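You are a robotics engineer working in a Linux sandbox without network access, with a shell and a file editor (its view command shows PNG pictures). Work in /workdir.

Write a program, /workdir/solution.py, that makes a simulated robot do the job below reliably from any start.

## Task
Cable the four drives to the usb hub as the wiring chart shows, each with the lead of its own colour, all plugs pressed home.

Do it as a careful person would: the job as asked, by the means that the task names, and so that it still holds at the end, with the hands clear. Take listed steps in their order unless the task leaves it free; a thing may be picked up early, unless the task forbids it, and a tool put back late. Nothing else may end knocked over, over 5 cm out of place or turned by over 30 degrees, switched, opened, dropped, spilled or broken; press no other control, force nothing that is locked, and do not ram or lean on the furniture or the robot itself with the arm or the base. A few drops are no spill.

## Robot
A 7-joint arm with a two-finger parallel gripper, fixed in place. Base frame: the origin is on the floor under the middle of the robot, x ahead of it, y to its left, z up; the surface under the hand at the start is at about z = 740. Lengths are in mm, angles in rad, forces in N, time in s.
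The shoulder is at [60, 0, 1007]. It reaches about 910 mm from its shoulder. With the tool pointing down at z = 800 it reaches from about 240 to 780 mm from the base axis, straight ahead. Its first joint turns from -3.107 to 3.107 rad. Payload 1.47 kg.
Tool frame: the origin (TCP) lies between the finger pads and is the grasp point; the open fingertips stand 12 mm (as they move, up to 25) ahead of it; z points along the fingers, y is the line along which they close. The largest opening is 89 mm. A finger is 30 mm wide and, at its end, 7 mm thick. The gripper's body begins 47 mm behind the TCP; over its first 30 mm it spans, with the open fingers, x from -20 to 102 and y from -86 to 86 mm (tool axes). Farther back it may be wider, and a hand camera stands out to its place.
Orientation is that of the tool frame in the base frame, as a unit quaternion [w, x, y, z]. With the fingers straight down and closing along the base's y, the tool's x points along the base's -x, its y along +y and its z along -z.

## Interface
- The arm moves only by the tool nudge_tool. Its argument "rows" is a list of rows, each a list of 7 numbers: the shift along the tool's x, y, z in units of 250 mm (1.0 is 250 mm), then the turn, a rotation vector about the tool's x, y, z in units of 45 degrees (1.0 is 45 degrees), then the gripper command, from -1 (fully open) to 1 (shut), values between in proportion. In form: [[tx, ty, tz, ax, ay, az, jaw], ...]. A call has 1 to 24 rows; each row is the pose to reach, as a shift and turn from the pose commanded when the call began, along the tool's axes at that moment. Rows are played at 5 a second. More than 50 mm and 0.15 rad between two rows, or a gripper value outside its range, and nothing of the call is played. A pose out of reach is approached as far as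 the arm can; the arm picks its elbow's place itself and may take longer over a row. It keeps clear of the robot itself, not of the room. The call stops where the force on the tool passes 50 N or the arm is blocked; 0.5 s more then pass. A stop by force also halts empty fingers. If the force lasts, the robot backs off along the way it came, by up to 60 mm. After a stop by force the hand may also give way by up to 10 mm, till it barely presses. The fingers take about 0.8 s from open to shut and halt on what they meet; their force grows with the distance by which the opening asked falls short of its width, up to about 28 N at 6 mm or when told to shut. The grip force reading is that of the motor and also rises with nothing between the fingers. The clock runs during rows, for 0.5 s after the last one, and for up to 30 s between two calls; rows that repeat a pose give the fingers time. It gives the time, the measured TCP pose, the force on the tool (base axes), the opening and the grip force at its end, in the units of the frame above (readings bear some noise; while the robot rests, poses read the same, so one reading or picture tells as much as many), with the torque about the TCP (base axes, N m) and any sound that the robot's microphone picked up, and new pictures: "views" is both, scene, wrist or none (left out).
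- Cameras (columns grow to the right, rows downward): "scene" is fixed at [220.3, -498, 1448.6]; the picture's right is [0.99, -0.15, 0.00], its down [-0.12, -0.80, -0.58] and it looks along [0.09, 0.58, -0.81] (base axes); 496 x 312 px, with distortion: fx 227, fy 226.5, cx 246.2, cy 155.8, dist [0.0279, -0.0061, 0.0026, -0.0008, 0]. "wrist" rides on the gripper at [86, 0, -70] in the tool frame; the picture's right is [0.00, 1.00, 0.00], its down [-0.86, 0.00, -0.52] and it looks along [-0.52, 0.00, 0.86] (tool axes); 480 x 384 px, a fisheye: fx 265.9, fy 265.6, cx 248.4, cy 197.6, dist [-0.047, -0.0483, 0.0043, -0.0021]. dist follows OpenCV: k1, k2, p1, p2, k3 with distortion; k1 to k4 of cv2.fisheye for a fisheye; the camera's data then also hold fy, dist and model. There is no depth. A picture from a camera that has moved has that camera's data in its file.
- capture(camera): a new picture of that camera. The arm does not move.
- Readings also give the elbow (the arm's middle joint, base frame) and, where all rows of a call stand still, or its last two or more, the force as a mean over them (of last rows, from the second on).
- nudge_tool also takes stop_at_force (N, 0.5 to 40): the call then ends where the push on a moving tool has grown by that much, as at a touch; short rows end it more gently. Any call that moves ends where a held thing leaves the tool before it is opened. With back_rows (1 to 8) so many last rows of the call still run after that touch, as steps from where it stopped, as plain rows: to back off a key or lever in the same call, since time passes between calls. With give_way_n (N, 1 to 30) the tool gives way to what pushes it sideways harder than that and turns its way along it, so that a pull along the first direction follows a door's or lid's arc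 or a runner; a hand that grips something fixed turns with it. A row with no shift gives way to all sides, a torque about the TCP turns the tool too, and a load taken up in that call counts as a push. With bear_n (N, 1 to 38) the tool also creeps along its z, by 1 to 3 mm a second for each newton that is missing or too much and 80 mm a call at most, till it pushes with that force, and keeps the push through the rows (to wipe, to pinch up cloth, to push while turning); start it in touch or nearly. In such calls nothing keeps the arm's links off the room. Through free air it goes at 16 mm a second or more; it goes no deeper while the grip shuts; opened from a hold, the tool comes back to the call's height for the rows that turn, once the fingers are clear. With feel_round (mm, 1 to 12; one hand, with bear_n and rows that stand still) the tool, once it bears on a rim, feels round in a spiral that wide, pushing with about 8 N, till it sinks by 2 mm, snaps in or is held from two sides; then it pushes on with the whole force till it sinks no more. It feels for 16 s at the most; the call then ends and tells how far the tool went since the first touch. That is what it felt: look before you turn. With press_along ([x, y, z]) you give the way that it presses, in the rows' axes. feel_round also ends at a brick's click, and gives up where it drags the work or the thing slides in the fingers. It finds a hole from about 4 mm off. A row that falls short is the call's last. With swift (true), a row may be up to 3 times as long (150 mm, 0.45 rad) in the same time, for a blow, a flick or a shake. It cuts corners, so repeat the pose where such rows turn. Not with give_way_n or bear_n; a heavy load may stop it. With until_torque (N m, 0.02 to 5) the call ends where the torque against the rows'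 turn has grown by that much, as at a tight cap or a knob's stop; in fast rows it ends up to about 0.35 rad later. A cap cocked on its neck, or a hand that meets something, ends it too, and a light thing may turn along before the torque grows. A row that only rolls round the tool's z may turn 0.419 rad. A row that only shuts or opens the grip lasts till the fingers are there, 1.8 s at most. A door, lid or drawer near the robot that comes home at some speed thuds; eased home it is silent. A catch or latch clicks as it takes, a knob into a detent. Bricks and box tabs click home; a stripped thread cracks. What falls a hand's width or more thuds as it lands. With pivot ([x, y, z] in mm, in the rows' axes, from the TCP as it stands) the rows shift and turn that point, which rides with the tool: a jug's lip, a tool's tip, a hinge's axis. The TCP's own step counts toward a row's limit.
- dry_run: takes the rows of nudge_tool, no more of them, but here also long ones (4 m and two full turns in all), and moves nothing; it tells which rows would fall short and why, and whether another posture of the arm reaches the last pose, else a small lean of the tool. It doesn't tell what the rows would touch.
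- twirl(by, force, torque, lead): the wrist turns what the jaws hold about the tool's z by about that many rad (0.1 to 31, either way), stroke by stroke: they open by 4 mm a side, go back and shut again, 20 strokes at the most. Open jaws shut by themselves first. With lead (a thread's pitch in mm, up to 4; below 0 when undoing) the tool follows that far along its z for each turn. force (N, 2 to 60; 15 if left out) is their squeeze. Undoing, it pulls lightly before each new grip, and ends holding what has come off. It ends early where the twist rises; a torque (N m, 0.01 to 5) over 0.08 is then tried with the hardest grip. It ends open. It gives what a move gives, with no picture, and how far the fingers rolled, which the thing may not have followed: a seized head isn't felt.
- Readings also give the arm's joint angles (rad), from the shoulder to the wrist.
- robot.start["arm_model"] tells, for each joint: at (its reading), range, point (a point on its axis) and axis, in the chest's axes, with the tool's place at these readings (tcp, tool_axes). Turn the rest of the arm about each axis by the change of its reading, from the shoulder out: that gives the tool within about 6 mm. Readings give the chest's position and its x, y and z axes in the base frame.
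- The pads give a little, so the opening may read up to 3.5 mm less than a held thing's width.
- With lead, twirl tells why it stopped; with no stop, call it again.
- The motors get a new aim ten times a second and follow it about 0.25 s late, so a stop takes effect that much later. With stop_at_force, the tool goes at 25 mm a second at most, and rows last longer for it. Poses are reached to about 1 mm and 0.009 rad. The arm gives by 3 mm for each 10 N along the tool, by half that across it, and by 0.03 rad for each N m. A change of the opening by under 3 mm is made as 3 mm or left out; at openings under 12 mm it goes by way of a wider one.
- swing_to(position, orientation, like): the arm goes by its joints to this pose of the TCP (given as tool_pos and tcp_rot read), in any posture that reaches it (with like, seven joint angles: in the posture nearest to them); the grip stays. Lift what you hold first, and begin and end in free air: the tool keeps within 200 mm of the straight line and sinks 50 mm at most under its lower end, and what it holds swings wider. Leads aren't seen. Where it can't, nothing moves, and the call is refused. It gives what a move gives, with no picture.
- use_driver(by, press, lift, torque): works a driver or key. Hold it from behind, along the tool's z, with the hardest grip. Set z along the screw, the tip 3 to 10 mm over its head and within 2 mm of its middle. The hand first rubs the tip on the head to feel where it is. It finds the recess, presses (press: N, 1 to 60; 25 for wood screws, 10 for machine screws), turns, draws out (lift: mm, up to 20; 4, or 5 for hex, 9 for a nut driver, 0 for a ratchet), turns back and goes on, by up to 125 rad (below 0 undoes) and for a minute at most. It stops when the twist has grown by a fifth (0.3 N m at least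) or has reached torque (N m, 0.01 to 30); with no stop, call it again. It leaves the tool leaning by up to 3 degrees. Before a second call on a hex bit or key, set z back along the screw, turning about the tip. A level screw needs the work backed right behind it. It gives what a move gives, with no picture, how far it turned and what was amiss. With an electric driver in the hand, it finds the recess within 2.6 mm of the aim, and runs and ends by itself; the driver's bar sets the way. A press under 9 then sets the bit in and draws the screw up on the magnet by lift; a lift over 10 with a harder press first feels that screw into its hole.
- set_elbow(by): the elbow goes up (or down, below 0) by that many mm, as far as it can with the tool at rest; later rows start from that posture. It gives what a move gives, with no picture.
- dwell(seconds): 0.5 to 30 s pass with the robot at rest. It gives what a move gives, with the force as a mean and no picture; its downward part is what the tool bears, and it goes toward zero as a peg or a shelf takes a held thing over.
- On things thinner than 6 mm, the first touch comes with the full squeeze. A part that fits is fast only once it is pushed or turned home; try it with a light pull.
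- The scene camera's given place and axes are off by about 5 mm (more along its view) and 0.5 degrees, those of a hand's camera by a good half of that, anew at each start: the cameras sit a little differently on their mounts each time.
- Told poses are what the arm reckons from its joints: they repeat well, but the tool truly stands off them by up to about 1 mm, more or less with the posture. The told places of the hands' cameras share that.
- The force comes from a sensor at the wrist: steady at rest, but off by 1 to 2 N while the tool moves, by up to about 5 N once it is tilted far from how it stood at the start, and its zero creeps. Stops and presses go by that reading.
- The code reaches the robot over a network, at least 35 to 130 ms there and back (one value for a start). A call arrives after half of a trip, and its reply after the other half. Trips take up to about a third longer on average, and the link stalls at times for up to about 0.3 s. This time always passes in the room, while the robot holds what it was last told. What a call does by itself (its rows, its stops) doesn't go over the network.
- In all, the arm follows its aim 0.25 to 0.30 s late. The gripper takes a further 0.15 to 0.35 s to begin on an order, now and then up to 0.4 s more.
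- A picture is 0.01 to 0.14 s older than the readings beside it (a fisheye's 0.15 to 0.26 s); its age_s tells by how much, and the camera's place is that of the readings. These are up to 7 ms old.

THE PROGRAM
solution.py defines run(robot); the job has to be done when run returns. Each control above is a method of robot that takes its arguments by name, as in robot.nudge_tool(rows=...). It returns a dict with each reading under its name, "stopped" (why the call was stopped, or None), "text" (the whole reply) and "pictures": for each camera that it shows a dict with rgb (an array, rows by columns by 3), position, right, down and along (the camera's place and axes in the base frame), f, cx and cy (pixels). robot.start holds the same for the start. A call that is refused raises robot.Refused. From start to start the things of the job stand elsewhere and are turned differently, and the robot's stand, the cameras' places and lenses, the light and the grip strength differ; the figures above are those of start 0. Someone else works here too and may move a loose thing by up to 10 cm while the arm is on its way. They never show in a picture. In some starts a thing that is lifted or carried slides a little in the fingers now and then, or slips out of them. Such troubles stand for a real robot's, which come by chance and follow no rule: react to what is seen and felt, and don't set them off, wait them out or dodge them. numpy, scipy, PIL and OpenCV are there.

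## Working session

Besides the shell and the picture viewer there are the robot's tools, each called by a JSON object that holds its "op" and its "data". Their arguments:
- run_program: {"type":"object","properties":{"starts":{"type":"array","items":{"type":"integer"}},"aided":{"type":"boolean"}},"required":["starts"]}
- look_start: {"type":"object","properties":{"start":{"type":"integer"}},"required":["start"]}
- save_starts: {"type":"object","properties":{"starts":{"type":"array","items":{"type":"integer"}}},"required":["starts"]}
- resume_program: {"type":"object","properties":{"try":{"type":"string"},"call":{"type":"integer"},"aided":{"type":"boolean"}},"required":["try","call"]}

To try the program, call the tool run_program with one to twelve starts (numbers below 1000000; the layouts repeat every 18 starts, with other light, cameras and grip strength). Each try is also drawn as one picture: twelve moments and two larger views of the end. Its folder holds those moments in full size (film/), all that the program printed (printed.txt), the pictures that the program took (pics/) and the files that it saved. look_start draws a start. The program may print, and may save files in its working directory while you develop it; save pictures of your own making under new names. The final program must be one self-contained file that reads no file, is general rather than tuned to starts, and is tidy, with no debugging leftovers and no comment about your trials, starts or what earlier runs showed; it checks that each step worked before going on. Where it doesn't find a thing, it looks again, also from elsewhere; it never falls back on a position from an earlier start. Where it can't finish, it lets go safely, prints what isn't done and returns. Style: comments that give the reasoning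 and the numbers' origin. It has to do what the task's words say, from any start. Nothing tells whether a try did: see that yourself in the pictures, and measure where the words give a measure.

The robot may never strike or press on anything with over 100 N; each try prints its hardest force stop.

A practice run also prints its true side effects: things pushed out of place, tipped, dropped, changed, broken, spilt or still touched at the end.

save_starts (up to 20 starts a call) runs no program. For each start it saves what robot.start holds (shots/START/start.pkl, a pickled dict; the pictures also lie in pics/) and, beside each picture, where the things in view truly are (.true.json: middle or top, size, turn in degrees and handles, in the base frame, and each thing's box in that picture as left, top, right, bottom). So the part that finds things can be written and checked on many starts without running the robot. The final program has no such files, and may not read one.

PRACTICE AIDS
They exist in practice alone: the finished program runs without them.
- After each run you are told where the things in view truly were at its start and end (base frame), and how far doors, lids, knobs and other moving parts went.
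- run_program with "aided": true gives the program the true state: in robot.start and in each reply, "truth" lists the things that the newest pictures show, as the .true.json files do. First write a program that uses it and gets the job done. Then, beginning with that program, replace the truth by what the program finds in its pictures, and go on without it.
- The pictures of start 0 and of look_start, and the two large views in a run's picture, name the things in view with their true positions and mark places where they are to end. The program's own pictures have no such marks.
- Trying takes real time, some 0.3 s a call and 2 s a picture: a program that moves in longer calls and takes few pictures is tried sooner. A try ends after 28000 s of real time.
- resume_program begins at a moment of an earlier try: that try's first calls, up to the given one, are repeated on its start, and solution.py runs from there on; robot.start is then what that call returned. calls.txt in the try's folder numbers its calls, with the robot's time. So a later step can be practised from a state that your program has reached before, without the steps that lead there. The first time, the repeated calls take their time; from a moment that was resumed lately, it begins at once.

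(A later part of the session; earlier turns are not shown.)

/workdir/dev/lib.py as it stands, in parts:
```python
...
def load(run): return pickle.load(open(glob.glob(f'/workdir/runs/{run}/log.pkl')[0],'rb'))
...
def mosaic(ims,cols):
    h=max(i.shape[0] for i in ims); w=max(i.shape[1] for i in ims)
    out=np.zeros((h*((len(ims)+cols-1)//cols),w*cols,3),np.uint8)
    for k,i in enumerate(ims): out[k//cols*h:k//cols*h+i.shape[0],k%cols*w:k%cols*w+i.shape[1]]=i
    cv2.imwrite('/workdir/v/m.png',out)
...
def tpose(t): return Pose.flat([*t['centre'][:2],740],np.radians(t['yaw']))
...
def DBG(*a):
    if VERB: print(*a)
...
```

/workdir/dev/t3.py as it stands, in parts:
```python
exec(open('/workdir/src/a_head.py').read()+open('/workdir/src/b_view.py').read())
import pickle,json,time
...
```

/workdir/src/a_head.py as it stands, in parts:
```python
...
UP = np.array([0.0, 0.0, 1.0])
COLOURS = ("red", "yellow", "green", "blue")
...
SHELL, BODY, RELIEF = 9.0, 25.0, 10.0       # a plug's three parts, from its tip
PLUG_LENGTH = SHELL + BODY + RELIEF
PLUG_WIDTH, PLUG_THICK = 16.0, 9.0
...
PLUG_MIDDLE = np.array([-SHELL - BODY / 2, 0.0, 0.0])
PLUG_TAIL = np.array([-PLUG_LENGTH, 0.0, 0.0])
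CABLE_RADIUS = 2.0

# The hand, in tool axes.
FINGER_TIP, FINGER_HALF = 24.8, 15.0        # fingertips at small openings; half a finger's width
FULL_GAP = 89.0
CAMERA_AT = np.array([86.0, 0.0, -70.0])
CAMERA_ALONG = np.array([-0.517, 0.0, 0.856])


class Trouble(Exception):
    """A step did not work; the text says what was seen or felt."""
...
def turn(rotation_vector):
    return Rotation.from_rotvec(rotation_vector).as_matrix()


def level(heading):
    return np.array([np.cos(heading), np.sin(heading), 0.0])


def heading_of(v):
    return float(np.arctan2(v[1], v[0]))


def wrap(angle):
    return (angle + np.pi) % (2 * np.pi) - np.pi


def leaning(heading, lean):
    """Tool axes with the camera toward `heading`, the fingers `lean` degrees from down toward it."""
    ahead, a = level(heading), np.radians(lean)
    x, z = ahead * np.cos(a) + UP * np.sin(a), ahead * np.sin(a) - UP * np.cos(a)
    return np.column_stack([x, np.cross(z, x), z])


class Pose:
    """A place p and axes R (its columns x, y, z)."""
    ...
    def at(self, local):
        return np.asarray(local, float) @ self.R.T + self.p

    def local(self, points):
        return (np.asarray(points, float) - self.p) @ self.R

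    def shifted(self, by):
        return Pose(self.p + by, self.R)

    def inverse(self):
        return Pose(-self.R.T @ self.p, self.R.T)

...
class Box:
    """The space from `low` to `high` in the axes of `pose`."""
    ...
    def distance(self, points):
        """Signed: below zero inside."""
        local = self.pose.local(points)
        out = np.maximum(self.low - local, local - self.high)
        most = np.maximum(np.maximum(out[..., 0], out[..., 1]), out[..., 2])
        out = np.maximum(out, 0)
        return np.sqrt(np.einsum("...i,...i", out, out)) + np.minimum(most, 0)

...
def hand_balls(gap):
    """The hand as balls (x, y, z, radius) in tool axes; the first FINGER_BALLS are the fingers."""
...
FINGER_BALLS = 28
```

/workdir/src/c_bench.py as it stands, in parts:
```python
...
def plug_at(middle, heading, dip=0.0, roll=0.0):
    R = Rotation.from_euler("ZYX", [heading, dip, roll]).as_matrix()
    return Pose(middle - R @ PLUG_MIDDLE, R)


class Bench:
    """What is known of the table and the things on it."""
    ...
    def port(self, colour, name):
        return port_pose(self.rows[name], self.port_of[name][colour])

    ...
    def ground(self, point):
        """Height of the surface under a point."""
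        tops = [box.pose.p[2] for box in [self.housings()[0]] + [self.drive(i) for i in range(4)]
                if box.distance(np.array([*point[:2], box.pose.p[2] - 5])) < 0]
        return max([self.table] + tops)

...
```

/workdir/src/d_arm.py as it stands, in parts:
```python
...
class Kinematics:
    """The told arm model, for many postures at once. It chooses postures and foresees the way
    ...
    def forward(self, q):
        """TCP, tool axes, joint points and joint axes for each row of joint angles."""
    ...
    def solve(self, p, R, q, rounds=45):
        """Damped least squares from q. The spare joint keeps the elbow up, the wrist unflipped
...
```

```bash
cd /workdir && cat src/d_arm.py dev/devtail.py dev/lib.py dev/e9.py dev/t5.py
```

```text
# ---------------------------------------------------------------- the arm

class Kinematics:
    """The told arm model, for many postures at once. It chooses postures and foresees the way
    between them; the robot's own, finer model then meets the poses."""

    def __init__(self, start):
        model = start["arm_model"]
        chest = Pose(start["chest position"], np.transpose(start["chest axes"]))
        self.rest, self.range = np.array(model["at"]), np.array(model["range"])
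        self.points, self.axes = chest.at(model["point"]), unit(model["axis"]) @ chest.R.T
        self.tool = chest @ Pose(model["tcp"], np.transpose(model["tool_axes"]))
        self.shoulder = self.points[0]
        self.crosses = [np.cross(np.eye(3), axis) for axis in self.axes]

    def forward(self, q):
        """TCP, tool axes, joint points and joint axes for each row of joint angles."""
        R, shift = np.tile(np.eye(3), (len(q), 1, 1)), np.zeros((len(q), 3))
        points, axes = [], []
        for point, axis, cross, angle in zip(self.points, self.axes, self.crosses, (q - self.rest).T):
            points.append(R @ point + shift)
            axes.append(R @ axis)
            angle = angle[:, None, None]
            R = R @ (np.eye(3) + np.sin(angle) * cross + (1 - np.cos(angle)) * (cross @ cross))
            shift = points[-1] - R @ point
        return R @ self.tool.p + shift, R @ self.tool.R, np.stack(points, 1), np.stack(axes, 1)

    def solve(self, p, R, q, rounds=45):
        """Damped least squares from q. The spare joint keeps the elbow up, the wrist unflipped
        and all joints off their ends. Gives the postures and whether each is good."""
        q = np.array(q, float)
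        for i in range(rounds):
            now_p, now_R, points, axes = self.forward(q)
            error = np.hstack([(p - now_p) / 300, Rotation.from_matrix(R @ now_R.transpose(0, 2, 1)).as_rotvec()])
            Jt = np.concatenate([np.cross(axes, now_p[:, None] - points) / 300, axes], axis=2)
            J = Jt.transpose(0, 2, 1)
            wish = 0.8 * (np.clip(q, self.range[:, 0] + 0.45, self.range[:, 1] - 0.45) - q)
            wish = (wish - q * [0, 0, 0.12, 0, 0.08, 0, 0]) * (i < rounds - 8)
            rest = error[..., None] - J @ wish[..., None]
            step = wish + (Jt @ np.linalg.solve(J @ Jt + 2e-3 * np.eye(6), rest))[..., 0]
            q += step * np.minimum(1, 0.35 / (np.abs(step).max(axis=1, keepdims=True) + 1e-9))
        inside = ((q > self.range[:, 0] + 0.15) & (q < self.range[:, 1] - 0.15)).all(axis=1)
        return q, inside & (np.linalg.norm(error, axis=1) < 0.005) & (q[:, 3] > 0.75)   # not stretched

    def postures(self, poses):
        """The best posture for each pose and how awkward it is (inf where there is none)."""
        p, R = np.array([pose.p for pose in poses]), np.array([pose.R for pose in poses])
        bearing = np.arctan2(*(p - self.shoulder).T[1::-1])
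        roll = wrap(bearing - np.arctan2(R[:, 0, 1], -R[:, 1, 1]))
        seeds = np.tile([0, 0.1, 0, 2.0, 0, 0.9, 0], (len(p), 1))
        seeds[:, 0], seeds[:, 6] = bearing, roll
        # With the camera toward the robot the last joint is near one end or the other: try both.
        twice = np.flatnonzero(np.abs(roll) > 2.4)
        other = seeds[twice]
        other[:, 6] -= 2 * np.pi * np.sign(other[:, 6])
        which = np.r_[np.arange(len(p)), twice]
        q, good = self.solve(p[which], R[which], np.vstack([seeds, other]))
        tight = np.abs(np.clip(q, self.range[:, 0] + 0.45, self.range[:, 1] - 0.45) - q).sum(axis=1)
        cost = np.where(good, 0.5 * q[:, 2] ** 2 + 0.3 * q[:, 4] ** 2 + 4 * tight, np.inf)
        for k, i in enumerate(twice, len(p)):
            if cost[k] < cost[i]:
                q[i], cost[i] = q[k], cost[k]
        return q[:len(p)], cost[:len(p)]

    def stations(self, start, end, slack, depth=3):
        """(pose, posture) pairs after `start` up to `end`, so close together that going by the
        joints keeps the TCP within `slack` of the straight line."""
        between, middle = (start[1] + end[1])[None] / 2, (start[0].p + end[0].p) / 2
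        p, R, _, _ = self.forward(between)
        if depth == 0 or np.linalg.norm((p[0] - middle) * [1, 1, 1.5]) < slack:
            return [end]
        q, good = self.solve(middle[None], R, between, rounds=8)
        if not good[0]:
            return [end]
        halt = (Pose(middle, R[0]), q[0])
        return self.stations(start, halt, slack, depth - 1) + self.stations(halt, end, slack, depth - 1)


class Arm:
    """The robot's controls in base-frame terms, with its newest readings."""

    def __init__(self, robot):
        self.robot = robot
        self.jaw = -1.0
        self.snapped = False
        self._read(robot.start)

    def _read(self, reply):
        w, *xyz = reply["tcp_rot"]
        self.pose = Pose(reply["tool_pos"], Rotation.from_quat([*xyz, w]).as_matrix())
        self.joints = np.array(reply["joint angles"])
        self.force = np.array(reply["force"])
        self.gap = reply["finger_gap"]
        self.snapped |= any(word in str(reply.get("heard")) for word in ("snap", "click"))
        return reply["stopped"]

    def move(self, goal, step=20.0, **options):
        """A straight move in rows of `step` mm; gives why it was stopped, or None."""
        shift = self.pose.local(goal.p)
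        twist = Rotation.from_matrix(self.pose.R.T @ goal.R).as_rotvec()
        count = int(np.clip(np.ceil(max(np.linalg.norm(shift) / step, np.linalg.norm(twist) / 0.11)), 1, 24))
        whole = np.r_[shift / 250, twist / (np.pi / 4)]
        rows = [[*(whole * k / count).tolist(), self.jaw] for k in range(1, count + 1)]
        return self._read(self.robot.nudge_tool(rows=rows, **options))

    def shift(self, by, step=20.0, **options):
        return self.move(self.pose.shifted(by), step, **options)

    def swing(self, goal, posture):
        x, y, z, w = Rotation.from_matrix(goal.R).as_quat().tolist()
        return self._read(self.robot.swing_to(position=goal.p.tolist(), orientation=[w, x, y, z],
                                              like=posture.tolist()))

    def grip(self, gap):
        self.jaw = float(np.clip(1 - 2 * gap / FULL_GAP, -1, 1))
        return self._read(self.robot.nudge_tool(rows=[[0, 0, 0, 0, 0, 0, self.jaw]] * 2))




# ---- dev only
import pickle, time
np.set_printoptions(precision=1, suppress=True, linewidth=200)
LOG = []
class Spy:
    def __init__(s, robot): s.r = robot; s.start = robot.start; s.Refused = robot.Refused; s.truth = robot.start.get('truth'); s.last = robot.start; s.n = 0
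    def __getattr__(s, name):
        def call(**kw):
            r = getattr(s.r, name)(**kw); s.n += 1
            if r.get('truth'): s.truth = r['truth']
            if 'tool_pos' in r: s.last = r
            if name == 'capture':
                LOG.append((str(s.n), dict(r, **{k: s.last[k] for k in ('tool_pos', 'tcp_rot', 'finger_gap')})))
            else:
                TRACE.write(f"{s.n} {name} t={r.get('clock')} p={r.get('tool_pos')} F={r.get('force')} gap={r.get('finger_gap')} q={np.round(r.get('joint angles',0),2).tolist()} {r.get('heard') or ''} {(r['stopped'] or '')[:70]}\n"); TRACE.flush()
            return r
        return call
_run = run
def run(robot):
    global SPY, TRACE
    TRACE = open('trace.txt', 'w'); SPY = Spy(robot); t = time.time()
    try: _run(SPY)
    finally:
        pickle.dump(LOG, open('log.pkl', 'wb')); TRACE.close(); print('real', round(time.time() - t), 'cpu', round(time.process_time()))
import glob,pickle,time,sys
for f in sorted(glob.glob('/workdir/src/*.py')): exec(compile(open(f).read(),f,'exec'))
np.set_printoptions(precision=1,suppress=True,linewidth=200)
def load(run): return pickle.load(open(glob.glob(f'/workdir/runs/{run}/log.pkl')[0],'rb'))
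def draw_box(im,v,b,col,sc=1):
    c=b.corners()
    for i in range(8):
        for k in (1,2,4):
            if not i&k:
                p=v.project(np.linspace(c[i],c[i|k],12)); p=p[p[:,0]>-500]
                if len(p)>1: cv2.polylines(im,[(((p+.5)*sc-.5)*16).astype(np.int32)],False,col,1,cv2.LINE_AA,4)
def big(v,sc): return cv2.resize(np.ascontiguousarray(v.rgb[:,:,::-1]),None,fx=sc,fy=sc,interpolation=cv2.INTER_CUBIC)
def mosaic(ims,cols):
    h=max(i.shape[0] for i in ims); w=max(i.shape[1] for i in ims)
    out=np.zeros((h*((len(ims)+cols-1)//cols),w*cols,3),np.uint8)
    for k,i in enumerate(ims): out[k//cols*h:k//cols*h+i.shape[0],k%cols*w:k%cols*w+i.shape[1]]=i
    cv2.imwrite('/workdir/v/m.png',out)
def things(L):
    T={}
    for n,r in L:
        for t in r.get('truth',[]): T[t['name']]=t
    return T
def tpose(t): return Pose.flat([*t['centre'][:2],740],np.radians(t['yaw']))
VERB=False
def DBG(*a):
    if VERB: print(*a)
def toolpose(r): w,*xyz=r['tcp_rot']; return Pose(r['tool_pos'],Rotation.from_quat([*xyz,w]).as_matrix())
def perr(plug,truth,c):
    T=[t for t in truth if t['name']==COLOURS[c]+' usb plug']; m=plug.at([-22,0,0])
    t=min(T,key=lambda t:np.linalg.norm(t['centre']-m))
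    return f"{COLOURS[c][0]} d{m-t['centre']} yaw{(np.degrees(heading_of(plug.y))-t['yaw']+90)%180-90:.0f} dip{np.degrees(np.arcsin(-plug.x[2])):.0f}/{90-t['tilt']} roll{np.degrees(np.arcsin(plug.y[2])):.0f}"
def run(robot):
    arm=Arm(robot); K=Kinematics(robot.start)
    v=View(robot.start['pictures']['scene'])
    sc,bank=find_bank(v,Pose.flat([200,0,830],0),650,range(-180,0,15))
    site=Pose(bank.at([0,-110,-90]),bank.R)
    def look(cam,head,lean):
        R=leaning(heading_of(site.x)+np.radians(head),lean); pose=Pose(site.at(cam)-R@CAMERA_AT,R)
        q,c=K.postures([pose]); 
        if not np.isfinite(c[0]): print('no',cam,q); return
        for s in K.stations((arm.pose,arm.joints),(pose,q[0]),50): arm.swing(*s)
        return View(robot.capture(camera='wrist')['pictures']['wrist'])
    v=look((0,70,340),90,20)
    s1,bank=find_bank(v,bank,60,range(-20,21,4)); s2,hub=find_hub(v,site.shifted(UP*48),60,range(-24,25,3))
    s3,bank=find_ports(v,bank,range(4),20,range(-12,13,1)); s4,hub=find_ports(v,hub,range(4),5,range(-3,4,1))
    print(s1,s2,s3,s4,bank.at([0,32.3,0]),np.degrees(heading_of(bank.x)),hub.at([0,4.5,0]),np.degrees(heading_of(hub.x)))
    site=hub.shifted(-48*UP)
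    look((70,130,400),90,55); look((-70,130,400),90,55)
    for s in (-1,1):
        h=90-90*s
        L=[((s*170,190,270),h,25),((s*310,90,240),h,-12),((s*170,0,270),h,25),((s*150,50,210),h,-20),((0,50,270),h,25)]
        for l in L[::-s]: look(*l)
exec(open('/workdir/dev/lib.py').read())
ims=[]
for run in ('011_start1','011_start11','011_start17'):
    L=load(run); T=things(L); t=time.time(); V=[View(r['pictures']['wrist']) for n,r in L]; print('views',time.time()-t)
    truth=[t for n,r in L for t in r['truth']]
    H=tpose(T['usb hub']);B=tpose(T['drive bank'])
    rows={'hub':Pose(H.at([2,-3,48]),H.R),'bank':Pose(B.at([2,-30,90]),B.R)}
    side=[v for v in V[3:] if v.pose.p[2]<1011]
    cal=[V[0]]+[v for v in V[3:] if abs(H.local(v.pose.p)[1]-46)<12]
    t=time.time(); mount,rows,miss=calibrate(cal,rows); print(len(cal),mount,miss,H.local(rows['hub'].p),B.local(rows['bank'].p),time.time()-t)
    for v in V: v.remount(mount)
    b=Bench(rows); b.read_drives(V[0]); VERB=True; b.chart,b.port_of['hub']=read_chart(V[1:3],rows['bank']); print(b.port_of); VERB=False
    C=tpose(T['wiring chart']); print(b.chart.pose.local(C.at([[-210,-96,0],[210,-96,0],[210,92,265]])))
    for s in (-1,1):
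        I=[i for i in range(3,len(V)) if H.local(V[i].pose.p)[0]*s>(100 if run=='011_start1' else 160)]; W=[V[i] for i in I]
        t=time.time()
        for i in I: b.shade(V[i],toolpose(L[i][1]),89)
        t1=time.time(); cl=[b.trace_cable(W,c) for c in range(4)]; t2=time.time()
        print(len(W),[perr(p,truth,c) for c in range(4) for p in b.find_plugs(W,c)],np.round([t1-t,t2-t1,time.time()-t2],2))
        im=np.zeros((620,600,3),np.uint8)
        for c,col in zip(cl,[(0,0,255),(0,255,255),(0,255,0),(255,120,0)]):
            for x,y,z in b.site.local(c): cv2.circle(im,(int(x+300),int(330-y)),1,col); cv2.circle(im,(int(x+300),int(615-z)),1,col)
        ims.append(im)
mosaic(ims[::2]+ims[1::2],3)
```

View /workdir/start0/pics/000_scene.png

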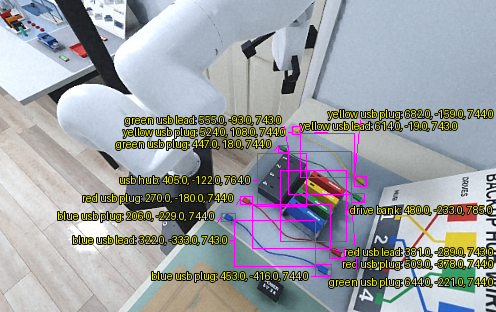

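```bash
cd /workdir && ls runs shots/0 shots/0/pics; cat shots/0/pics/*scene.true.json | head -c 3500; cat dev/base0.py dev/e8.py dev/mos.py
```

```text
runs:
002_start4
003_start4
004_start4
005_start4
006_start4
007_start4
008_start4
009_start4
010_start4
011_start1
011_start11
011_start17

shots/0:
pics
start.pkl

shots/0/pics:
000_scene.json
000_scene.png
000_scene.true.json
000_wrist.json
000_wrist.png
000_wrist.true.json
{"time_s": 0.0, "things": [{"name": "red usb lead", "centre": [381.0, -289.0, 743.0], "corners": [[286.0, -194.0, 744.0], [493.0, -365.0, 744.0], [493.0, -365.0, 744.0], [286.0, -194.0, 744.0]], "top_z": 745.0, "box": [252, 204, 330, 248]}, {"name": "red usb plug", "centre": [270.0, -180.0, 744.0], "size": [16.0, 9.0, 44.0], "yaw": -130.0, "tilt": 90, "foot_top_z": [740.0, 749.0], "box": [240, 196, 252, 204]}, {"name": "red usb plug", "centre": [509.0, -378.0, 744.0], "size": [16.0, 9.0, 44.0], "yaw": -130.0, "tilt": 90, "foot_top_z": [740.0, 749.0], "box": [329, 247, 344, 258]}, {"name": "yellow usb lead", "centre": [614.0, -19.0, 743.0], "corners": [[671.0, -141.0, 744.0], [671.0, -141.0, 744.0], [535.0, 90.0, 744.0], [535.0, 90.0, 744.0]], "top_z": 745.0, "box": [300, 133, 354, 177]}, {"name": "yellow usb plug", "centre": [524.0, 108.0, 744.0], "size": [16.0, 9.0, 44.0], "yaw": -149.0, "tilt": 90, "foot_top_z": [740.0, 749.0], "box": [292, 126, 300, 134]}, {"name": "yellow usb plug", "centre": [682.0, -159.0, 744.0], "size": [16.0, 9.0, 44.0], "yaw": -149.0, "tilt": 90, "foot_top_z": [740.0, 749.0], "box": [354, 176, 366, 186]}, {"name": "green usb lead", "centre": [555.0, -93.0, 743.0], "corners": [[631.0, -205.0, 744.0], [631.0, -205.0, 744.0], [460.0, 2.0, 744.0], [460.0, 2.0, 744.0]], "top_z": 745.0, "box": [288, 151, 351, 194]}, {"name": "green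 usb plug", "centre": [447.0, 18.0, 744.0], "size": [16.0, 9.0, 44.0], "yaw": -141.0, "tilt": 90, "foot_top_z": [740.0, 749.0], "box": [278, 145, 288, 152]}, {"name": "green usb plug", "centre": [644.0, -221.0, 744.0], "size": [16.0, 9.0, 44.0], "yaw": -141.0, "tilt": 90, "foot_top_z": [740.0, 749.0], "box": [351, 193, 364, 202]}, {"name": "blue usb lead", "centre": [322.0, -333.0, 743.0], "corners": [[222.0, -242.0, 744.0], [437.0, -403.0, 744.0], [437.0, -403.0, 744.0], [222.0, -242.0, 744.0]], "top_z": 745.0, "box": [234, 220, 315, 266]}, {"name": "blue usb plug", "centre": [206.0, -229.0, 744.0], "size": [16.0, 9.0, 44.0], "yaw": -127.0, "tilt": 90, "foot_top_z": [740.0, 749.0], "box": [221, 213, 235, 221]}, {"name": "blue usb plug", "centre": [453.0, -416.0, 744.0], "size": [16.0, 9.0, 44.0], "yaw": -127.0, "tilt": 90, "foot_top_z": [740.0, 749.0], "box": [315, 264, 331, 276]}, {"name": "usb hub", "centre": [405.0, -122.0, 764.0], "size": [176.0, 90.0, 48.0], "yaw": -135.0, "tilt": 0, "foot_top_z": [740.0, 788.0], "box": [257, 153, 306, 206]}, {"name": "drive bank", "centre": [480.0, -233.0, 785.0], "size": [176.0, 124.0, 90.0], "yaw": -139.0, "tilt": 0, "foot_top_z": [740.0, 830.0], "box": [280, 170, 346, 241]}]}import numpy as np, cv2, pickle
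from scipy.spatial.transform import Rotation as Rot
np.set_printoptions(precision=2, suppress=True, linewidth=200)
Z=np.array([0,0,1.])
def unit(v): v=np.asarray(v,float); return v/np.linalg.norm(v)
def rot(ax,a): return Rot.from_rotvec(unit(ax)*a).as_matrix()
def frame(z,x):
    z=unit(z); x=unit(np.asarray(x,float)-z*np.dot(x,z)); return np.column_stack([x,np.cross(z,x),z])
class Arm:
    def __init__(s,robot,jaw=-1):
        s.robot=robot; s.jaw=jaw; s.take(robot.start); s.log=[]
    def take(s,r):
        s.r=r; s.p=np.array(r['tool_pos']); q=r['tcp_rot']; s.R=Rot.from_quat([*q[1:],q[0]]).as_matrix()
        s.q=np.array(r['joint angles']); s.F=np.array(r['force']); s.gap=r['finger_gap']
        if r['stopped']: print('STOP',r['stopped'][:90])
        return r
    def rows(s,p,R,step=40,turn=.13,n=None):
        d=s.R.T@(np.asarray(p)-s.p); w=Rot.from_matrix(s.R.T@R).as_rotvec()
        n=n or int(max(1,np.ceil(np.linalg.norm(d)/step),np.ceil(np.linalg.norm(w)/turn)))
        return [[*(d*k/n/250),*(w*k/n/(np.pi/4)),s.jaw] for k in range(1,n+1)]
    def go(s,p,R=None,step=40,turn=.13,**kw):
        R=s.R if R is None else R
        for _ in range(5):
            rows=s.rows(p,R,step,turn)
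            r=s.take(s.robot.nudge_tool(rows=[[float(v) for v in x] for x in rows[:24]],**kw))
            if len(rows)<=24 or r['stopped']: break
        return r
    def grip(s,mm,n=1):
        s.jaw=float(np.clip(1-2*mm/89,-1,1))
        return s.take(s.robot.nudge_tool(rows=[[0,0,0,0,0,0,s.jaw]]*n))
    def swing(s,p,R,like=None):
        q=Rot.from_matrix(R).as_quat()
        kw={} if like is None else dict(like=[float(v) for v in like])
        return s.take(s.robot.swing_to(position=[float(v) for v in p],orientation=[float(v) for v in (q[3],*q[:3])],**kw))
    def shot(s,name,cam='wrist'):
        r=s.robot.capture(camera=cam); s.log.append((name,r)); pickle.dump(s.log,open('log.pkl','wb')); return r
    def say(s,t=''):
        print(t,'t',s.r['clock'],'p',s.p,'F',s.F,'T',s.r['ft_torque'],'gap',s.gap,s.r['gripper_force'],'q',s.q)
CAM=np.array([86,0,-70.]); CAM_DIR=unit([-.517,0,.856])
class View:
    def __init__(s,pic):
        s.rgb=np.asarray(pic['rgb']); s.p=np.array(pic['position'],float)
        s.R=np.column_stack([pic['right'],pic['down'],pic['along']]).astype(float)
        s.f=np.array([pic['f'],pic.get('fy',pic['f'])]); s.c=np.array([pic['cx'],pic['cy']]); s.k=np.array(pic['dist'],float); s.fish=pic['model']=='fisheye'
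    def project(s,P):
        X=(np.asarray(P,float)-s.p)@s.R; k=s.k
        r=np.hypot(X[...,0],X[...,1])+1e-9
        if s.fish:
            t=np.arctan2(r,X[...,2]); t2=t*t
            d=t*(1+t2*(k[0]+t2*(k[1]+t2*(k[2]+t2*k[3]))))
            return X[...,:2]*(d/r)[...,None]*s.f+s.c
        x,y=X[...,0]/X[...,2],X[...,1]/X[...,2]; r2=x*x+y*y; g=1+r2*(k[0]+r2*(k[1]+r2*k[4]))
        return np.stack([x*g+2*k[2]*x*y+k[3]*(r2+2*x*x),y*g+k[2]*(r2+2*y*y)+2*k[3]*x*y],-1)*s.f+s.c
    def rays(s,uv):
        m=(np.asarray(uv,float)-s.c)/s.f; d=np.linalg.norm(m,axis=-1)+1e-9; k=s.k
        ts=np.linspace(0,1.25,2000); t2=ts*ts
        t=np.interp(d,ts*(1+t2*(k[0]+t2*(k[1]+t2*(k[2]+t2*k[3])))),ts)
        return np.concatenate([m*(np.sin(t)/d)[...,None],np.cos(t)[...,None]],-1)@s.R.T
    def on_plane(s,uv,z):
        r=s.rays(uv); return s.p+r*((z-s.p[2])/r[...,2])[...,None]
    def ortho(s,o,ex,ey,w,h,res):
        u,v=np.meshgrid((np.arange(int(w/res))+.5)*res-w/2,(np.arange(int(h/res))+.5)*res-h/2)
        uv=s.project(np.asarray(o)+u[...,None]*np.asarray(ex)+v[...,None]*np.asarray(ey)).astype(np.float32)
        return cv2.remap(s.rgb,uv[...,0],uv[...,1],cv2.INTER_CUBIC)
class Kin:
    def __init__(s,start):
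        m=start['arm_model']; s.at=np.array(m['at']); s.lim=np.array(m['range']); c=np.array(start['chest position'])
        s.pt=np.array(m['point'])+c; s.ax=np.array([unit(a) for a in m['axis']]); s.tcp=np.array(m['tcp'])+c; s.R0=np.array(m['tool_axes']).T
    def fk(s,q):
        Rs=Rot.from_rotvec(s.ax*(q-s.at)[:,None]).as_matrix(); R=np.eye(3); t=np.zeros(3); P=[];A=[]
        for i in range(7):
            P.append(R@s.pt[i]+t); A.append(R@s.ax[i]); t=t+R@(s.pt[i]-Rs[i]@s.pt[i]); R=R@Rs[i]
        return R@s.tcp+t,R@s.R0,np.array(P),np.array(A)
    def ik(s,p,R,q,it=60):
        q=np.array(q,float)
        for i in range(it):
            x,Rx,P,A=s.fk(q); e=np.r_[(p-x)/300,Rot.from_matrix(R@Rx.T).as_rotvec()]
            J=np.vstack([np.cross(A,x-P).T/300,A.T]); Ji=J.T@np.linalg.inv(J@J.T+2e-3*np.eye(6))
            n=np.zeros(7); n[2]=-.3*q[2]*(i<it-15)
            dq=Ji@e+n-Ji@(J@n); q=np.clip(q+dq*min(1,.4/(np.abs(dq).max()+1e-9)),s.lim[:,0]+.05,s.lim[:,1]-.05)
        return q,np.linalg.norm(e)*300
    def best(s,p,R):
        az=np.arctan2(p[1],p[0]-60); y=np.arctan2(-R[0,1],R[1,1])+np.pi
        y=np.arctan2(R[0,1],-R[1,1])
        return s.ik(p,R,[az,0,0,1.7,0,1.4,np.clip((az-y+np.pi)%(2*np.pi)-np.pi,-2.9,2.9)])
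def tilted(head,th):
    d=np.array([np.cos(head),np.sin(head),0]); return frame(-Z*np.cos(th)+d*np.sin(th),d*np.cos(th)+Z*np.sin(th))
def run(robot):
    a=Arm(robot,1); K=Kin(pickle.load(open('/workdir/shots/4/start.pkl','rb'))) if 'arm_model' not in robot.start else Kin(robot.start)
    tip=np.array([5.84,0,47.18]); th=np.radians(55); port=np.array([372.1,81.4,788])
    def tr(n): print([(t['centre'],t['yaw'],t['tilt']) for t in a.shot(n)['truth'] if t['name'] in('blue usb plug',)],a.p+a.R@tip)
    R=tilted(np.radians(86),th-np.pi/2)
    a.go(a.p+Z*80)
    for h,t in ((0,0),(1.5,-.6)):
        Rr=tilted(h,t); p=np.array([375,60,920.]); a.swing(p,Rr,K.best(p,Rr)[0])
    p=port+Z*25-R@tip; a.swing(p,R,K.best(p,R)[0]); print(p,K.best(p,R)[0])
    p=port+Z*15-R@tip; a.swing(p,R,K.best(p,R)[0]); print(p)
    def w(): return a.p+a.R@tip-port
    def bear(F,n=4):
        r=a.take(robot.nudge_tool(rows=[[0,0,0,0,0,0,1]]*n,bear_n=F,press_along=[float(v) for v in a.R.T@-Z])); print(F,r['clock'],w(),a.F,r.get('heard'))
    for off in ([0,.7,0],[0,2.5,0],[-1.5,0,0]):
        for h in (7,2.5): a.go(port+off+Z*h-R@tip,R); print(w())
        a.go(port+off-Z*4-R@tip,R,step=1.2,stop_at_force=2); print(w(),a.F); z0=w()[2]
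        bear(12)
        if z0-w()[2]>1.1: break
        a.go(a.p+Z*16)
    bear(18)
    tr('in')
    a.go(a.p+a.F*[.15,.15,.25]); a.say('relax')
    a.grip(22); a.say('open'); tr('open')
    R=tilted(np.radians(86),0)
    a.go(port+Z*(24.8+40),R,step=8,turn=.1); a.go(port+Z*(24.8+40),R); a.say('up'); tr('up')
    a.grip(8); a.say('closed'); tr('closed')
    for F,n in ((6,5),(20,4),(30,4),(36,4)):
        r=a.take(robot.nudge_tool(rows=[[0,0,0,0,0,0,a.jaw]]*n,bear_n=F)); print(F,r['clock'],a.p-port-Z*24.8,a.F,r.get('heard'),a.gap); tr('F%d'%F)
    a.go(a.p+Z*14); a.grip(24); a.go(a.p+Z*100,step=15); tr('end')
import sys,pickle,cv2,numpy as np
run=sys.argv[1]; names=sys.argv[2].split(','); sc=float(sys.argv[3]) if len(sys.argv)>3 else 1; cols=int(sys.argv[4]) if len(sys.argv)>4 else 2
crop=[int(v) for v in sys.argv[5].split(',')] if len(sys.argv)>5 else None
log=pickle.load(open(f'{run}/log.pkl','rb')); ims=[]
for n,r in log:
    if n in names or names==['all']:
        for c,p in r['pictures'].items():
            im=np.ascontiguousarray(p['rgb'][:,:,::-1])
            if crop: im=im[crop[1]:crop[3],crop[0]:crop[2]]
            im=cv2.resize(im,None,fx=sc,fy=sc,interpolation=cv2.INTER_CUBIC); cv2.putText(im,str(n),(5,20),0,0.6,(0,0,255),2); ims.append(im)
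h=max(i.shape[0] for i in ims); w=max(i.shape[1] for i in ims)
out=np.zeros((h*((len(ims)+cols-1)//cols),w*cols,3),np.uint8)
for k,i in enumerate(ims): out[k//cols*h:k//cols*h+i.shape[0],k%cols*w:k%cols*w+i.shape[1]]=i
cv2.imwrite('/workdir/v/m.png',out)
```

```bash
cd /workdir && cat > dev/t6.py <<'EOF'
exec(open('/workdir/dev/lib.py').read())
import json
st=pickle.load(open('shots/0/start.pkl','rb'))
K=Kinematics(st); print(K.range.T.round(2).tolist()); p,R,P,A=K.forward(np.array([[0,0,0,1.6,0,1.6,0.]])); print(p,R,P,A)
ims=[cv2.imread(f'shots/{i}/pics/000_scene.png') for i in (1,2,3,5,6,7,8,10,11,13,15,16)]
mosaic(ims,3)
EOF
python3 dev/t6.py
```

```text
[[-3.05, -2.02, -3.05, -0.05, -3.05, -1.66, -3.05], [3.05, 2.06, 3.05, 3.16, 3.05, 3.11, 3.05]]
[[ 518.6   -0.  1116.8]] [[[ 1.   0.  -0.1]
  [ 0.  -1.  -0. ]
  [-0.1  0.  -1. ]]] [[[  60.     0.  1007.1]
  [  60.     0.  1007.1]
  [  60.     0.1 1300.1]
  [ 112.5   -0.  1300.1]
  [ 457.1   -0.  1367.5]
  [ 457.1   -0.  1367.5]
  [ 527.4   -0.  1266.3]]] [[[ 0.   0.   1. ]
  [ 0.   1.   0. ]
  [ 0.  -0.   1. ]
  [ 0.   1.  -0. ]
  [ 1.  -0.  -0. ]
  [ 0.   1.  -0. ]
  [-0.1 -0.  -1. ]]]
```

View /workdir/v/m.png

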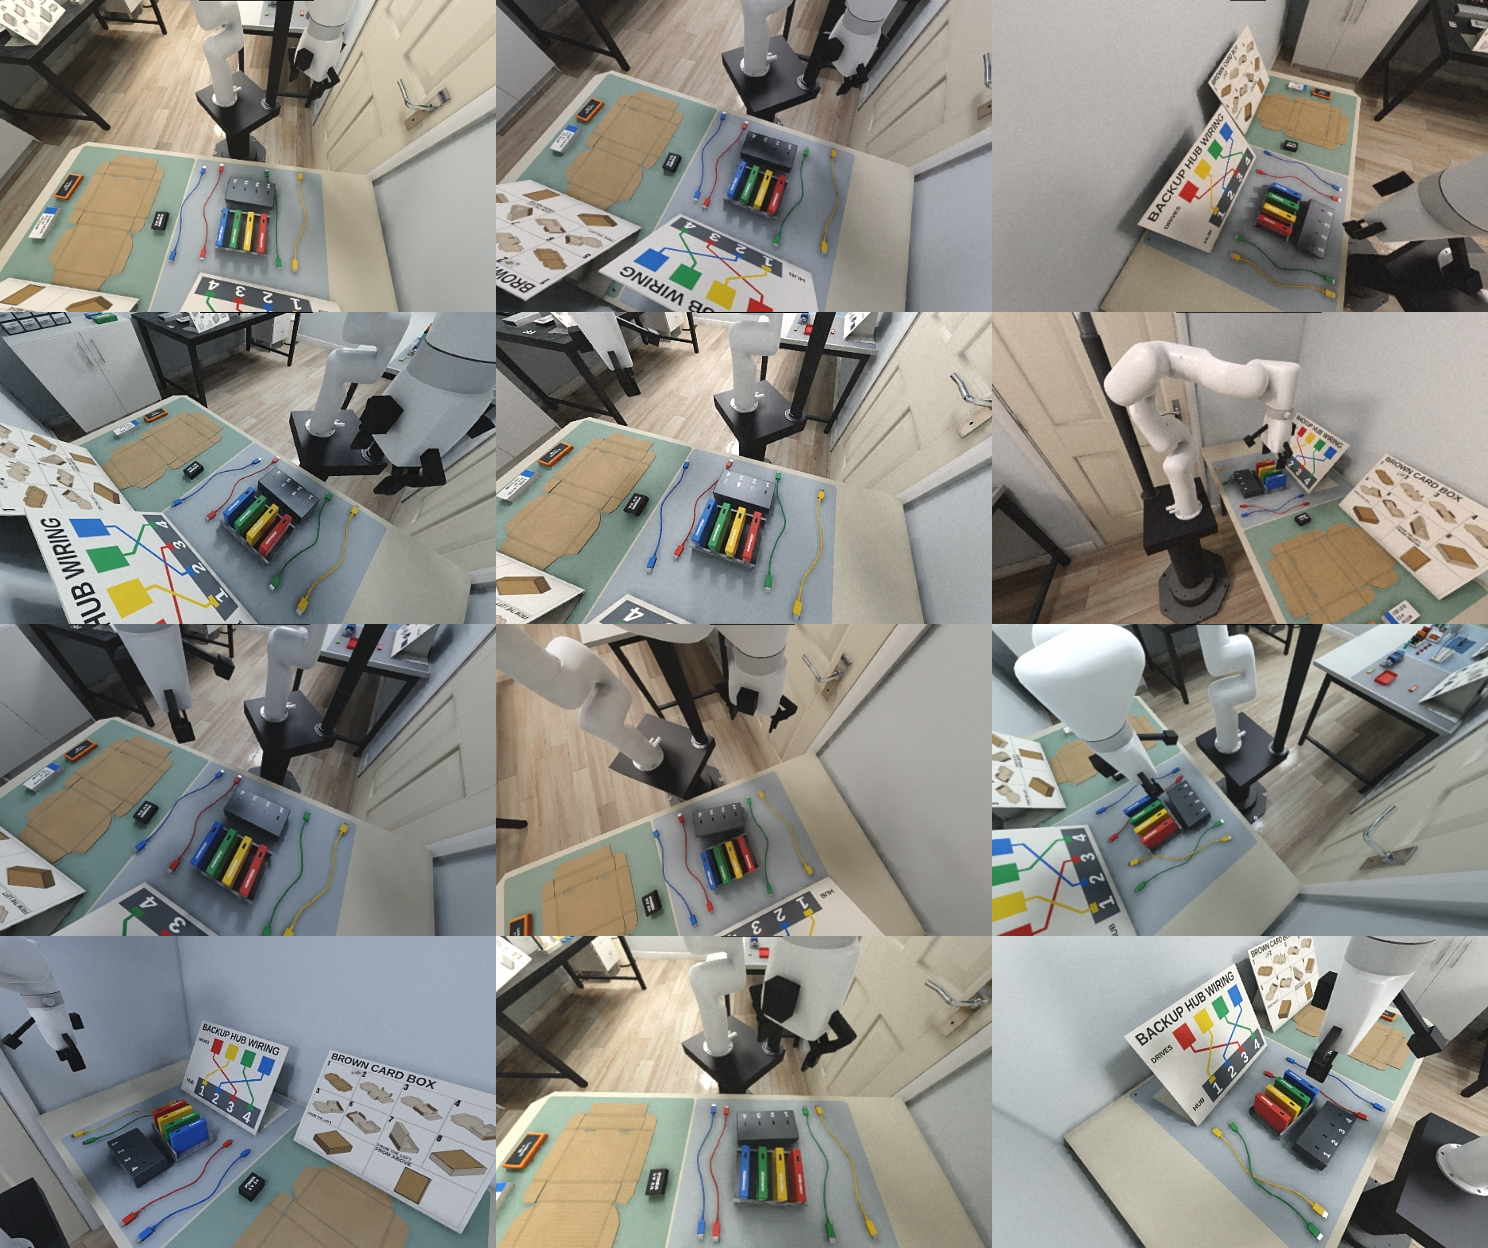

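```bash
cd /workdir && cat > src/e_plan.py <<'EOF'
# ---------------------------------------------------------------- planning

class Hold:
    """One way of holding a plug. `tool` is the hand's pose in the plug's axes. `roll` (quarter
    turns) picks the face that the hand comes from. The fingers lean toward the tip by `lean`
    degrees, and their lowest corner is level with the far face, as the table allows."""

    def __init__(self, lean, camera_ahead, roll):
        self.lean, self.camera_ahead, self.roll = lean, camera_ahead, roll
        self.width, height = (PLUG_THICK, PLUG_WIDTH) if roll % 2 else (PLUG_WIDTH, PLUG_THICK)
        along, rise = FINGER_HALF * np.cos(np.radians(lean)), FINGER_HALF * abs(np.sin(np.radians(lean)))
        # That corner is on the body, and the shell stays free to enter a port.
        back = max(SHELL + 1 + along, 28 - along) if lean >= 0 else 16 + along
        R = leaning(0, lean) if camera_ahead else leaning(np.pi, -lean)
        tips = np.array([-back, 0, rise + TIP_CLEARANCE - height / 2])
        self.tool = Pose(np.zeros(3), turn([roll * np.pi / 2, 0, 0])) @ Pose(tips - FINGER_TIP * R[:, 2], R)
        self.plug = self.tool.inverse()

    def __repr__(self): return f"H({self.lean},{'ahead' if self.camera_ahead else 'behind'},{self.roll})"   # DBG


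HOLDS = [Hold(*kind) for kind in itertools.product((-40, -20, 0, 15, 30, 40, 48, 55, 60), (True, False), range(4))]


class Stand:
    """A pose of the hand, with the arm's posture for it and how risky it is."""

    def __init__(self, pose, posture, cost=0.0):
        self.pose, self.posture, self.cost = pose, posture, cost


def standing(port, way=1):
    """A plug with its tip on a port's mouth; `way` (1 or -1) says which way round."""
    return Pose(port.p, np.column_stack([-UP, way * port.y, way * port.x]))


def bend_of(plug):
    """Where the stiff cable can first be taken as bent."""
    return plug.at(PLUG_TAIL - [25, 0, 0])


class Planner:
    """Weighs poses and ways by how near they bring the arm to what is on the bench."""

    def __init__(self, kinematics, bench):
        self.kinematics, self.bench = kinematics, bench
        self.dice = np.random.default_rng(0)

    def _balls(self, postures, gap):
        """The hand's, wrist's and forearm's balls from the TCP, for each posture, and their radii."""
        p, R, joints, _ = self.kinematics.forward(postures)
        hand = hand_balls(gap)
        links = np.stack([joints[:, 5] + share * (joints[:, 3] - joints[:, 5]) for share in (0, 0.3, 0.6, 1)], axis=1)
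        return (np.concatenate([hand[:, :3] @ R.transpose(0, 2, 1), links - p[:, None]], axis=1),
                np.r_[hand[:, 3], 60, 60, 70, 70])

    def _gaps(self, centres, radii):
        """How far balls are from solid things, from the table and from cables."""
        cables = cKDTree(np.vstack(self.bench.cables)).query(centres, distance_upper_bound=70)[0]
        return self.bench.room(centres) - radii, centres[..., 2] - self.bench.table - radii, cables - radii

    def weigh(self, poses, gap):
        """A Stand for each pose; its cost is infinite where the arm cannot be there."""
        postures, cost = self.kinematics.postures(poses)
        offsets, radii = self._balls(postures, gap)
        solid, table, cable = self._gaps(np.array([pose.p for pose in poses])[:, None] + offsets, radii)
        fingers = np.minimum(solid, table + 5)[:, :FINGER_BALLS].min(axis=1)    # they may touch the table
        rest = np.minimum(solid, table)[:, FINGER_BALLS:].min(axis=1)
        cost += 0.3 * np.maximum(4 - fingers, 0) + 0.1 * np.maximum(15 - rest, 0)
        cost += 0.006 * np.maximum(CABLE_RADIUS - cable[:, FINGER_BALLS:], 0).sum(axis=1)
        cost[(fingers < -0.5) | (rest < 5)] = np.inf
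        return [Stand(*entry) for entry in zip(poses, postures, cost)]

    def best(self, poses, gap):
        return min(self.weigh(poses, gap), key=lambda stand: stand.cost)

    def grasps(self, plug, colour, holds=HOLDS):
        """{hold: stand} for the holds in which the plug can be taken where it is."""
        holds = [hold for hold in holds if (plug @ hold.tool).z[2] < -0.2 and abs((plug @ hold.tool).y[2]) < 0.75]
        own = Box((-PLUG_LENGTH - 60, -15, -15), (5, 15, 15), plug)
        strays = np.vstack([points[own.distance(points) > 0] if c == colour else points
                            for c, points in enumerate(self.bench.cables)])
        found = {}
        for width in (PLUG_WIDTH, PLUG_THICK):
            kind = [hold for hold in holds if hold.width == width]
            gap = width + GRASP_PLAY
            tools = [self.off_ground(plug @ hold.tool, gap, plug) for hold in kind]
            for hold, stand in zip(kind, self.weigh(tools, gap) if kind else []):
                jaws = Box((-FINGER_HALF, -gap / 2 - 7, -20), (FINGER_HALF, gap / 2 + 7, FINGER_TIP), stand.pose)
                stand.cost += min(0.3 * np.sum(jaws.distance(strays) < CABLE_RADIUS), 4)     # would be pinched too
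                raised = stand.pose.p[2] - (plug @ hold.tool).p[2]
                stand.cost += 0.5 * raised
                if np.isfinite(stand.cost) and raised < 6:
                    found[hold] = stand
        return found

    def off_ground(self, tool, gap, plug):
        """The pose, raised as far as is needed to keep the fingers off what lies under the plug."""
        return tool.shifted(UP * max(0, TIP_CLEARANCE - self.headroom(tool, gap, plug)))

    def headroom(self, tool, gap, plug):
        tips = Box((-FINGER_HALF, -gap / 2 - 7, 0), (FINGER_HALF, gap / 2 + 7, FINGER_TIP), tool)
        return tips.corners()[:, 2].min() - self.bench.ground(plug.at(PLUG_MIDDLE))

    def insertions(self, grasps, port):
        """(cost, hold, stand at the port) for the holds that can set the plug into a port, best first."""
        pairs = list(itertools.product(grasps, (1, -1)))
        tools = [standing(port, way).shifted(-UP * 5) @ hold.tool for hold, way in pairs]
        found = []
        for (hold, _), stand in zip(pairs, self.weigh(tools, PLUG_WIDTH + 6) if pairs else []):
            if stand.pose.z[2] < 0.05 and np.isfinite(stand.cost):
                rolled = abs(stand.posture[6] - grasps[hold].posture[6])         # winds the cable round the hand
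                cost = grasps[hold].cost + stand.cost + 0.6 * max(0, rolled - 1.8) + HOLD_COST(hold)
                found.append((cost, hold, Stand(stand.pose.shifted(UP * 5), stand.posture)))
        return sorted(found, key=lambda f: f[0])

    def route(self, start, end, gap, hold=None, anchor=None, pull_cost=1.0):
        """Stands that lead from `start` to `end` over two corners, which are found by trying many.
        A held plug should stay within the cable's reach of `anchor`."""
        postures = np.linspace(start.posture, end.posture, 21)
        axes = self.kinematics.forward(postures)[1]
        offsets, radii = self._balls(postures, gap)
        keep = np.r_[0:FINGER_BALLS:3, FINGER_BALLS:len(radii)]
        offsets, radii = offsets[:, keep], radii[keep]
        if hold:
            offsets = np.concatenate([offsets, hold.plug.at([[-5, 0, 0], PLUG_MIDDLE]) @ axes.transpose(0, 2, 1)], axis=1)
            radii = np.r_[radii, 8, 9]
        ends = np.array([[*start.pose.p, 0], [*end.pose.p, 20]])        # place, and index of the posture

        def costs(corners):
            knots = np.concatenate([np.broadcast_to(ends[:1], (len(corners), 1, 4)), corners,
                                    np.broadcast_to(ends[1:], (len(corners), 1, 4))], axis=1)
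            legs = np.diff(knots, axis=1)
            way = (knots[:, :-1, None] + legs[:, :, None] * np.linspace(0.125, 1, 8)[:, None]).reshape(len(knots), -1, 4)
            strides = np.repeat(np.linalg.norm(legs * [1, 1, 1, 6], axis=2), 8, axis=1) / 8
            turned = np.rint(way[..., 3]).astype(int)
            solid, table, cable = self._gaps(way[:, :, None, :3] + offsets[turned], radii)
            room = np.minimum(solid, table).min(axis=2)
            cost = 0.3 + 0.05 * np.maximum(22 - room, 0) ** 2 + 0.03 * np.maximum(15 - cable, 0).sum(axis=2)
            cost = (cost * strides).sum(axis=1) + 500 * np.maximum(6 - room.min(axis=1), 0)
            if anchor is not None:
                span = np.linalg.norm(way[..., :3] + (axes @ bend_of(hold.plug))[turned] - anchor, axis=2)
                cost += pull_cost * np.maximum(span.max(axis=1) - np.maximum(CABLE_REACH, span[:, -1]), 0) ** 2
            return cost, room.min(axis=1)

        straight = np.linspace(*ends, 4)[1:3]
        tries = np.array([straight] + [[[*ends[0, :2], z, 0], [*ends[1, :2], z, 20]]
                                       for z in self.bench.table + np.arange(80, 360, 30)])
        if costs(straight[None])[0][0] > 0.3 * np.linalg.norm((ends[1] - ends[0]) * [1, 1, 1, 6]) + 5:
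            for spread in (70, 50, 30, 15):
                tries = np.concatenate([tries, tries[self.dice.integers(len(tries), size=60)]
                                        + self.dice.normal(size=(60, 2, 4)) * spread * [1, 1, 0.7, 0.1]])
                tries[..., 3] = np.sort(np.clip(np.rint(tries[..., 3]), 0, 20))
                tries = tries[np.argsort(costs(tries)[0])[:6]]
        elif np.abs(axes[:, 2, 2].max()) > 0:
            return [end]
        for corners, room in zip(tries, costs(tries)[1]):
            turned = corners[:, 3].astype(int)
            solved, good = self.kinematics.solve(corners[:, :3], axes[turned], postures[turned], rounds=16)
            if good.all() and room > 0:
                DBG('  route', self.bench.site.local(corners[:, :3]).round().tolist(), turned, round(room), costs(corners[None])[0].round())
                return [Stand(Pose(p, R), q) for p, R, q in zip(corners[:, :3], axes[turned], solved)] + [end]
        raise Trouble("no free way was found for the arm")

    def staging(self, colour, carry, ports, anchor):
        """Where to lay a plug down so that it can then be taken for one of `ports`: (cost, hold, stand).
        `carry` are the grasps that can take it now."""
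        site = self.bench.site
        others = cKDTree(np.vstack([points for c, points in enumerate(self.bench.cables) if c != colour])[:, :2])
        places = []
        for x, y, heading in itertools.product(range(-240, 241, 20), range(-40, 221, 20), np.radians(range(0, 360, 30))):
            if abs(x) >= 120:                       # beside the hub and the drives, where the leads lay
                plug = plug_at(site.at([x, y, PLUG_THICK / 2]), heading_of(site.x) + heading)
                reach = bend_of(plug) - anchor
                kink = abs(wrap(heading_of(plug.x) - heading_of(reach)))         # it would spring back from that
                slack = CABLE_REACH - np.linalg.norm(reach)
                if slack > 0 and kink < 1.4:
                    crowd = max(0, 40 - others.query(plug.at(PLUG_MIDDLE)[:2])[0])
                    places.append((0.08 * crowd + kink ** 2 + 0.01 * abs(slack - 30), plug))
        places.sort(key=lambda place: place[0])
        found = []
        for cost, plug in places[:120:3]:
            if self.bench.room(plug.at([[0, 0, 0], PLUG_TAIL])).min() < 25:
                continue
            holds = [hold for hold in carry if abs(hold.lean) <= 48]
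            stands = self.weigh([plug @ Pose(np.zeros(3), turn([-hold.roll * np.pi / 2, 0, 0])).shifted(UP * 3.5 * (hold.roll % 2))
                                 @ hold.tool for hold in holds], PLUG_WIDTH + GRASP_PLAY) if holds else []
            laying = [(carry[hold].cost + stand.cost + 0.4 * abs(stand.posture[6] - carry[hold].posture[6])
                       + 0.01 * abs(hold.lean), hold, stand) for hold, stand in zip(holds, stands) if np.isfinite(stand.cost)]
            if laying:
                grasps = self.grasps(plug, colour)
                later = [way[0] for port in ports for way in self.insertions(grasps, port)[:1]]
                if later:
                    now, hold, stand = min(laying, key=lambda entry: entry[0])
                    found.append((cost + now + min(later), hold, stand))
            if len(found) >= 10:
                break
        return min(found, key=lambda f: f[0], default=None)


def HOLD_COST(hold):
    return 0.02 * abs(hold.lean - 55) + (0 if hold.camera_ahead else 1.0)


EOF
python3 - <<'EOF'
import re
s=open('/workdir/src/a_head.py').read()
s=s.replace("CABLE_RADIUS = 2.0\n","CABLE_RADIUS = 2.0\nCABLE_REACH = 215.0                         # of its 290 mm, what is left between two tight bends\n")
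s=s.replace("FULL_GAP = 89.0\n","FULL_GAP = 89.0\nGRASP_PLAY = 12.0                           # the fingers come down so much wider than the plug\nTIP_CLEARANCE = 0.7                         # and shut so far over the table\n")
open('/workdir/src/a_head.py','w').write(s)
EOF
cat > dev/t6.py <<'EOF'
exec(open('/workdir/dev/lib.py').read())
import json
def truth(i):
    T=[]
    for c in ('scene','wrist'):
        for t in json.load(open(f'shots/{i}/pics/000_{c}.true.json'))['things']:
            if not any(t['centre']==u['centre'] for u in T): T.append(t)
    return T
for i in range(18):
    st=pickle.load(open(f'shots/{i}/start.pkl','rb')); K=Kinematics(st); T=truth(i); N={t['name']:t for t in T}
    if 'usb hub' not in N: continue
    H=tpose(N['usb hub']);B=tpose(N['drive bank'])
    b=Bench({'hub':Pose(H.at([0,-4,48]),H.R),'bank':Pose(B.at([0,-32,90]),B.R)}); b.port_of={'hub':[2,0,3,1],'bank':[0,1,2,3]}
    P=Planner(K,b); print('layout',i,N['usb hub']['yaw'],np.hypot(*H.p[:2]).round())
    for c in range(4):
      line=''
      for t in sorted([t for t in T if t['name']==COLOURS[c]+' usb plug'],key=lambda t:b.site.local(t['centre'])[1]):
        l=b.site.local(t['centre']); h=np.radians(t['yaw']+90)
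        if (level(h)@b.site.y>0)!=(l[1]>100): h+=np.pi
        plug=plug_at(np.array([*t['centre'][:2],744.5]),h); g=P.grasps(plug,c)
        def f(n,ah): return max([w[1].lean for w in P.insertions(g,b.port(c,n)) if w[1].camera_ahead==ah and abs(w[2].posture[6]-g[w[1]].posture[6])<3],default=-1)
        line+=f" | {l[0]:4.0f},{l[1]:4.0f} hub {f('hub',1):2}/{f('hub',0):2} bank {f('bank',1):2}/{f('bank',0):2}"
      print(' ',COLOURS[c][0],line)
EOF
time python3 dev/t6.py
```

```text
layout 0 -135.0 423.0
  r  |  138, -46 hub -1/-1 bank -1/ 0 |   98, 262 hub -1/-1 bank 15/-1
  y  | -244, -83 hub 60/40 bank 60/40 | -177, 220 hub 60/40 bank 60/40
  g  | -126, -70 hub -1/-1 bank -1/-1 | -107, 239 hub -1/ 0 bank -1/-1
  b  |  218, -53 hub 60/40 bank 60/40 |  165, 252 hub 60/40 bank 60/40Traceback (most recent call last):
  File "/workdir/dev/t6.py", line 12, in <module>
    H=tpose(N['usb hub']);B=tpose(N['drive bank'])
                                  ~^^^^^^^^^^^^^^
KeyError: 'drive bank'

real	0m1.030s
user	0m1.164s
sys	0m0.035s
```

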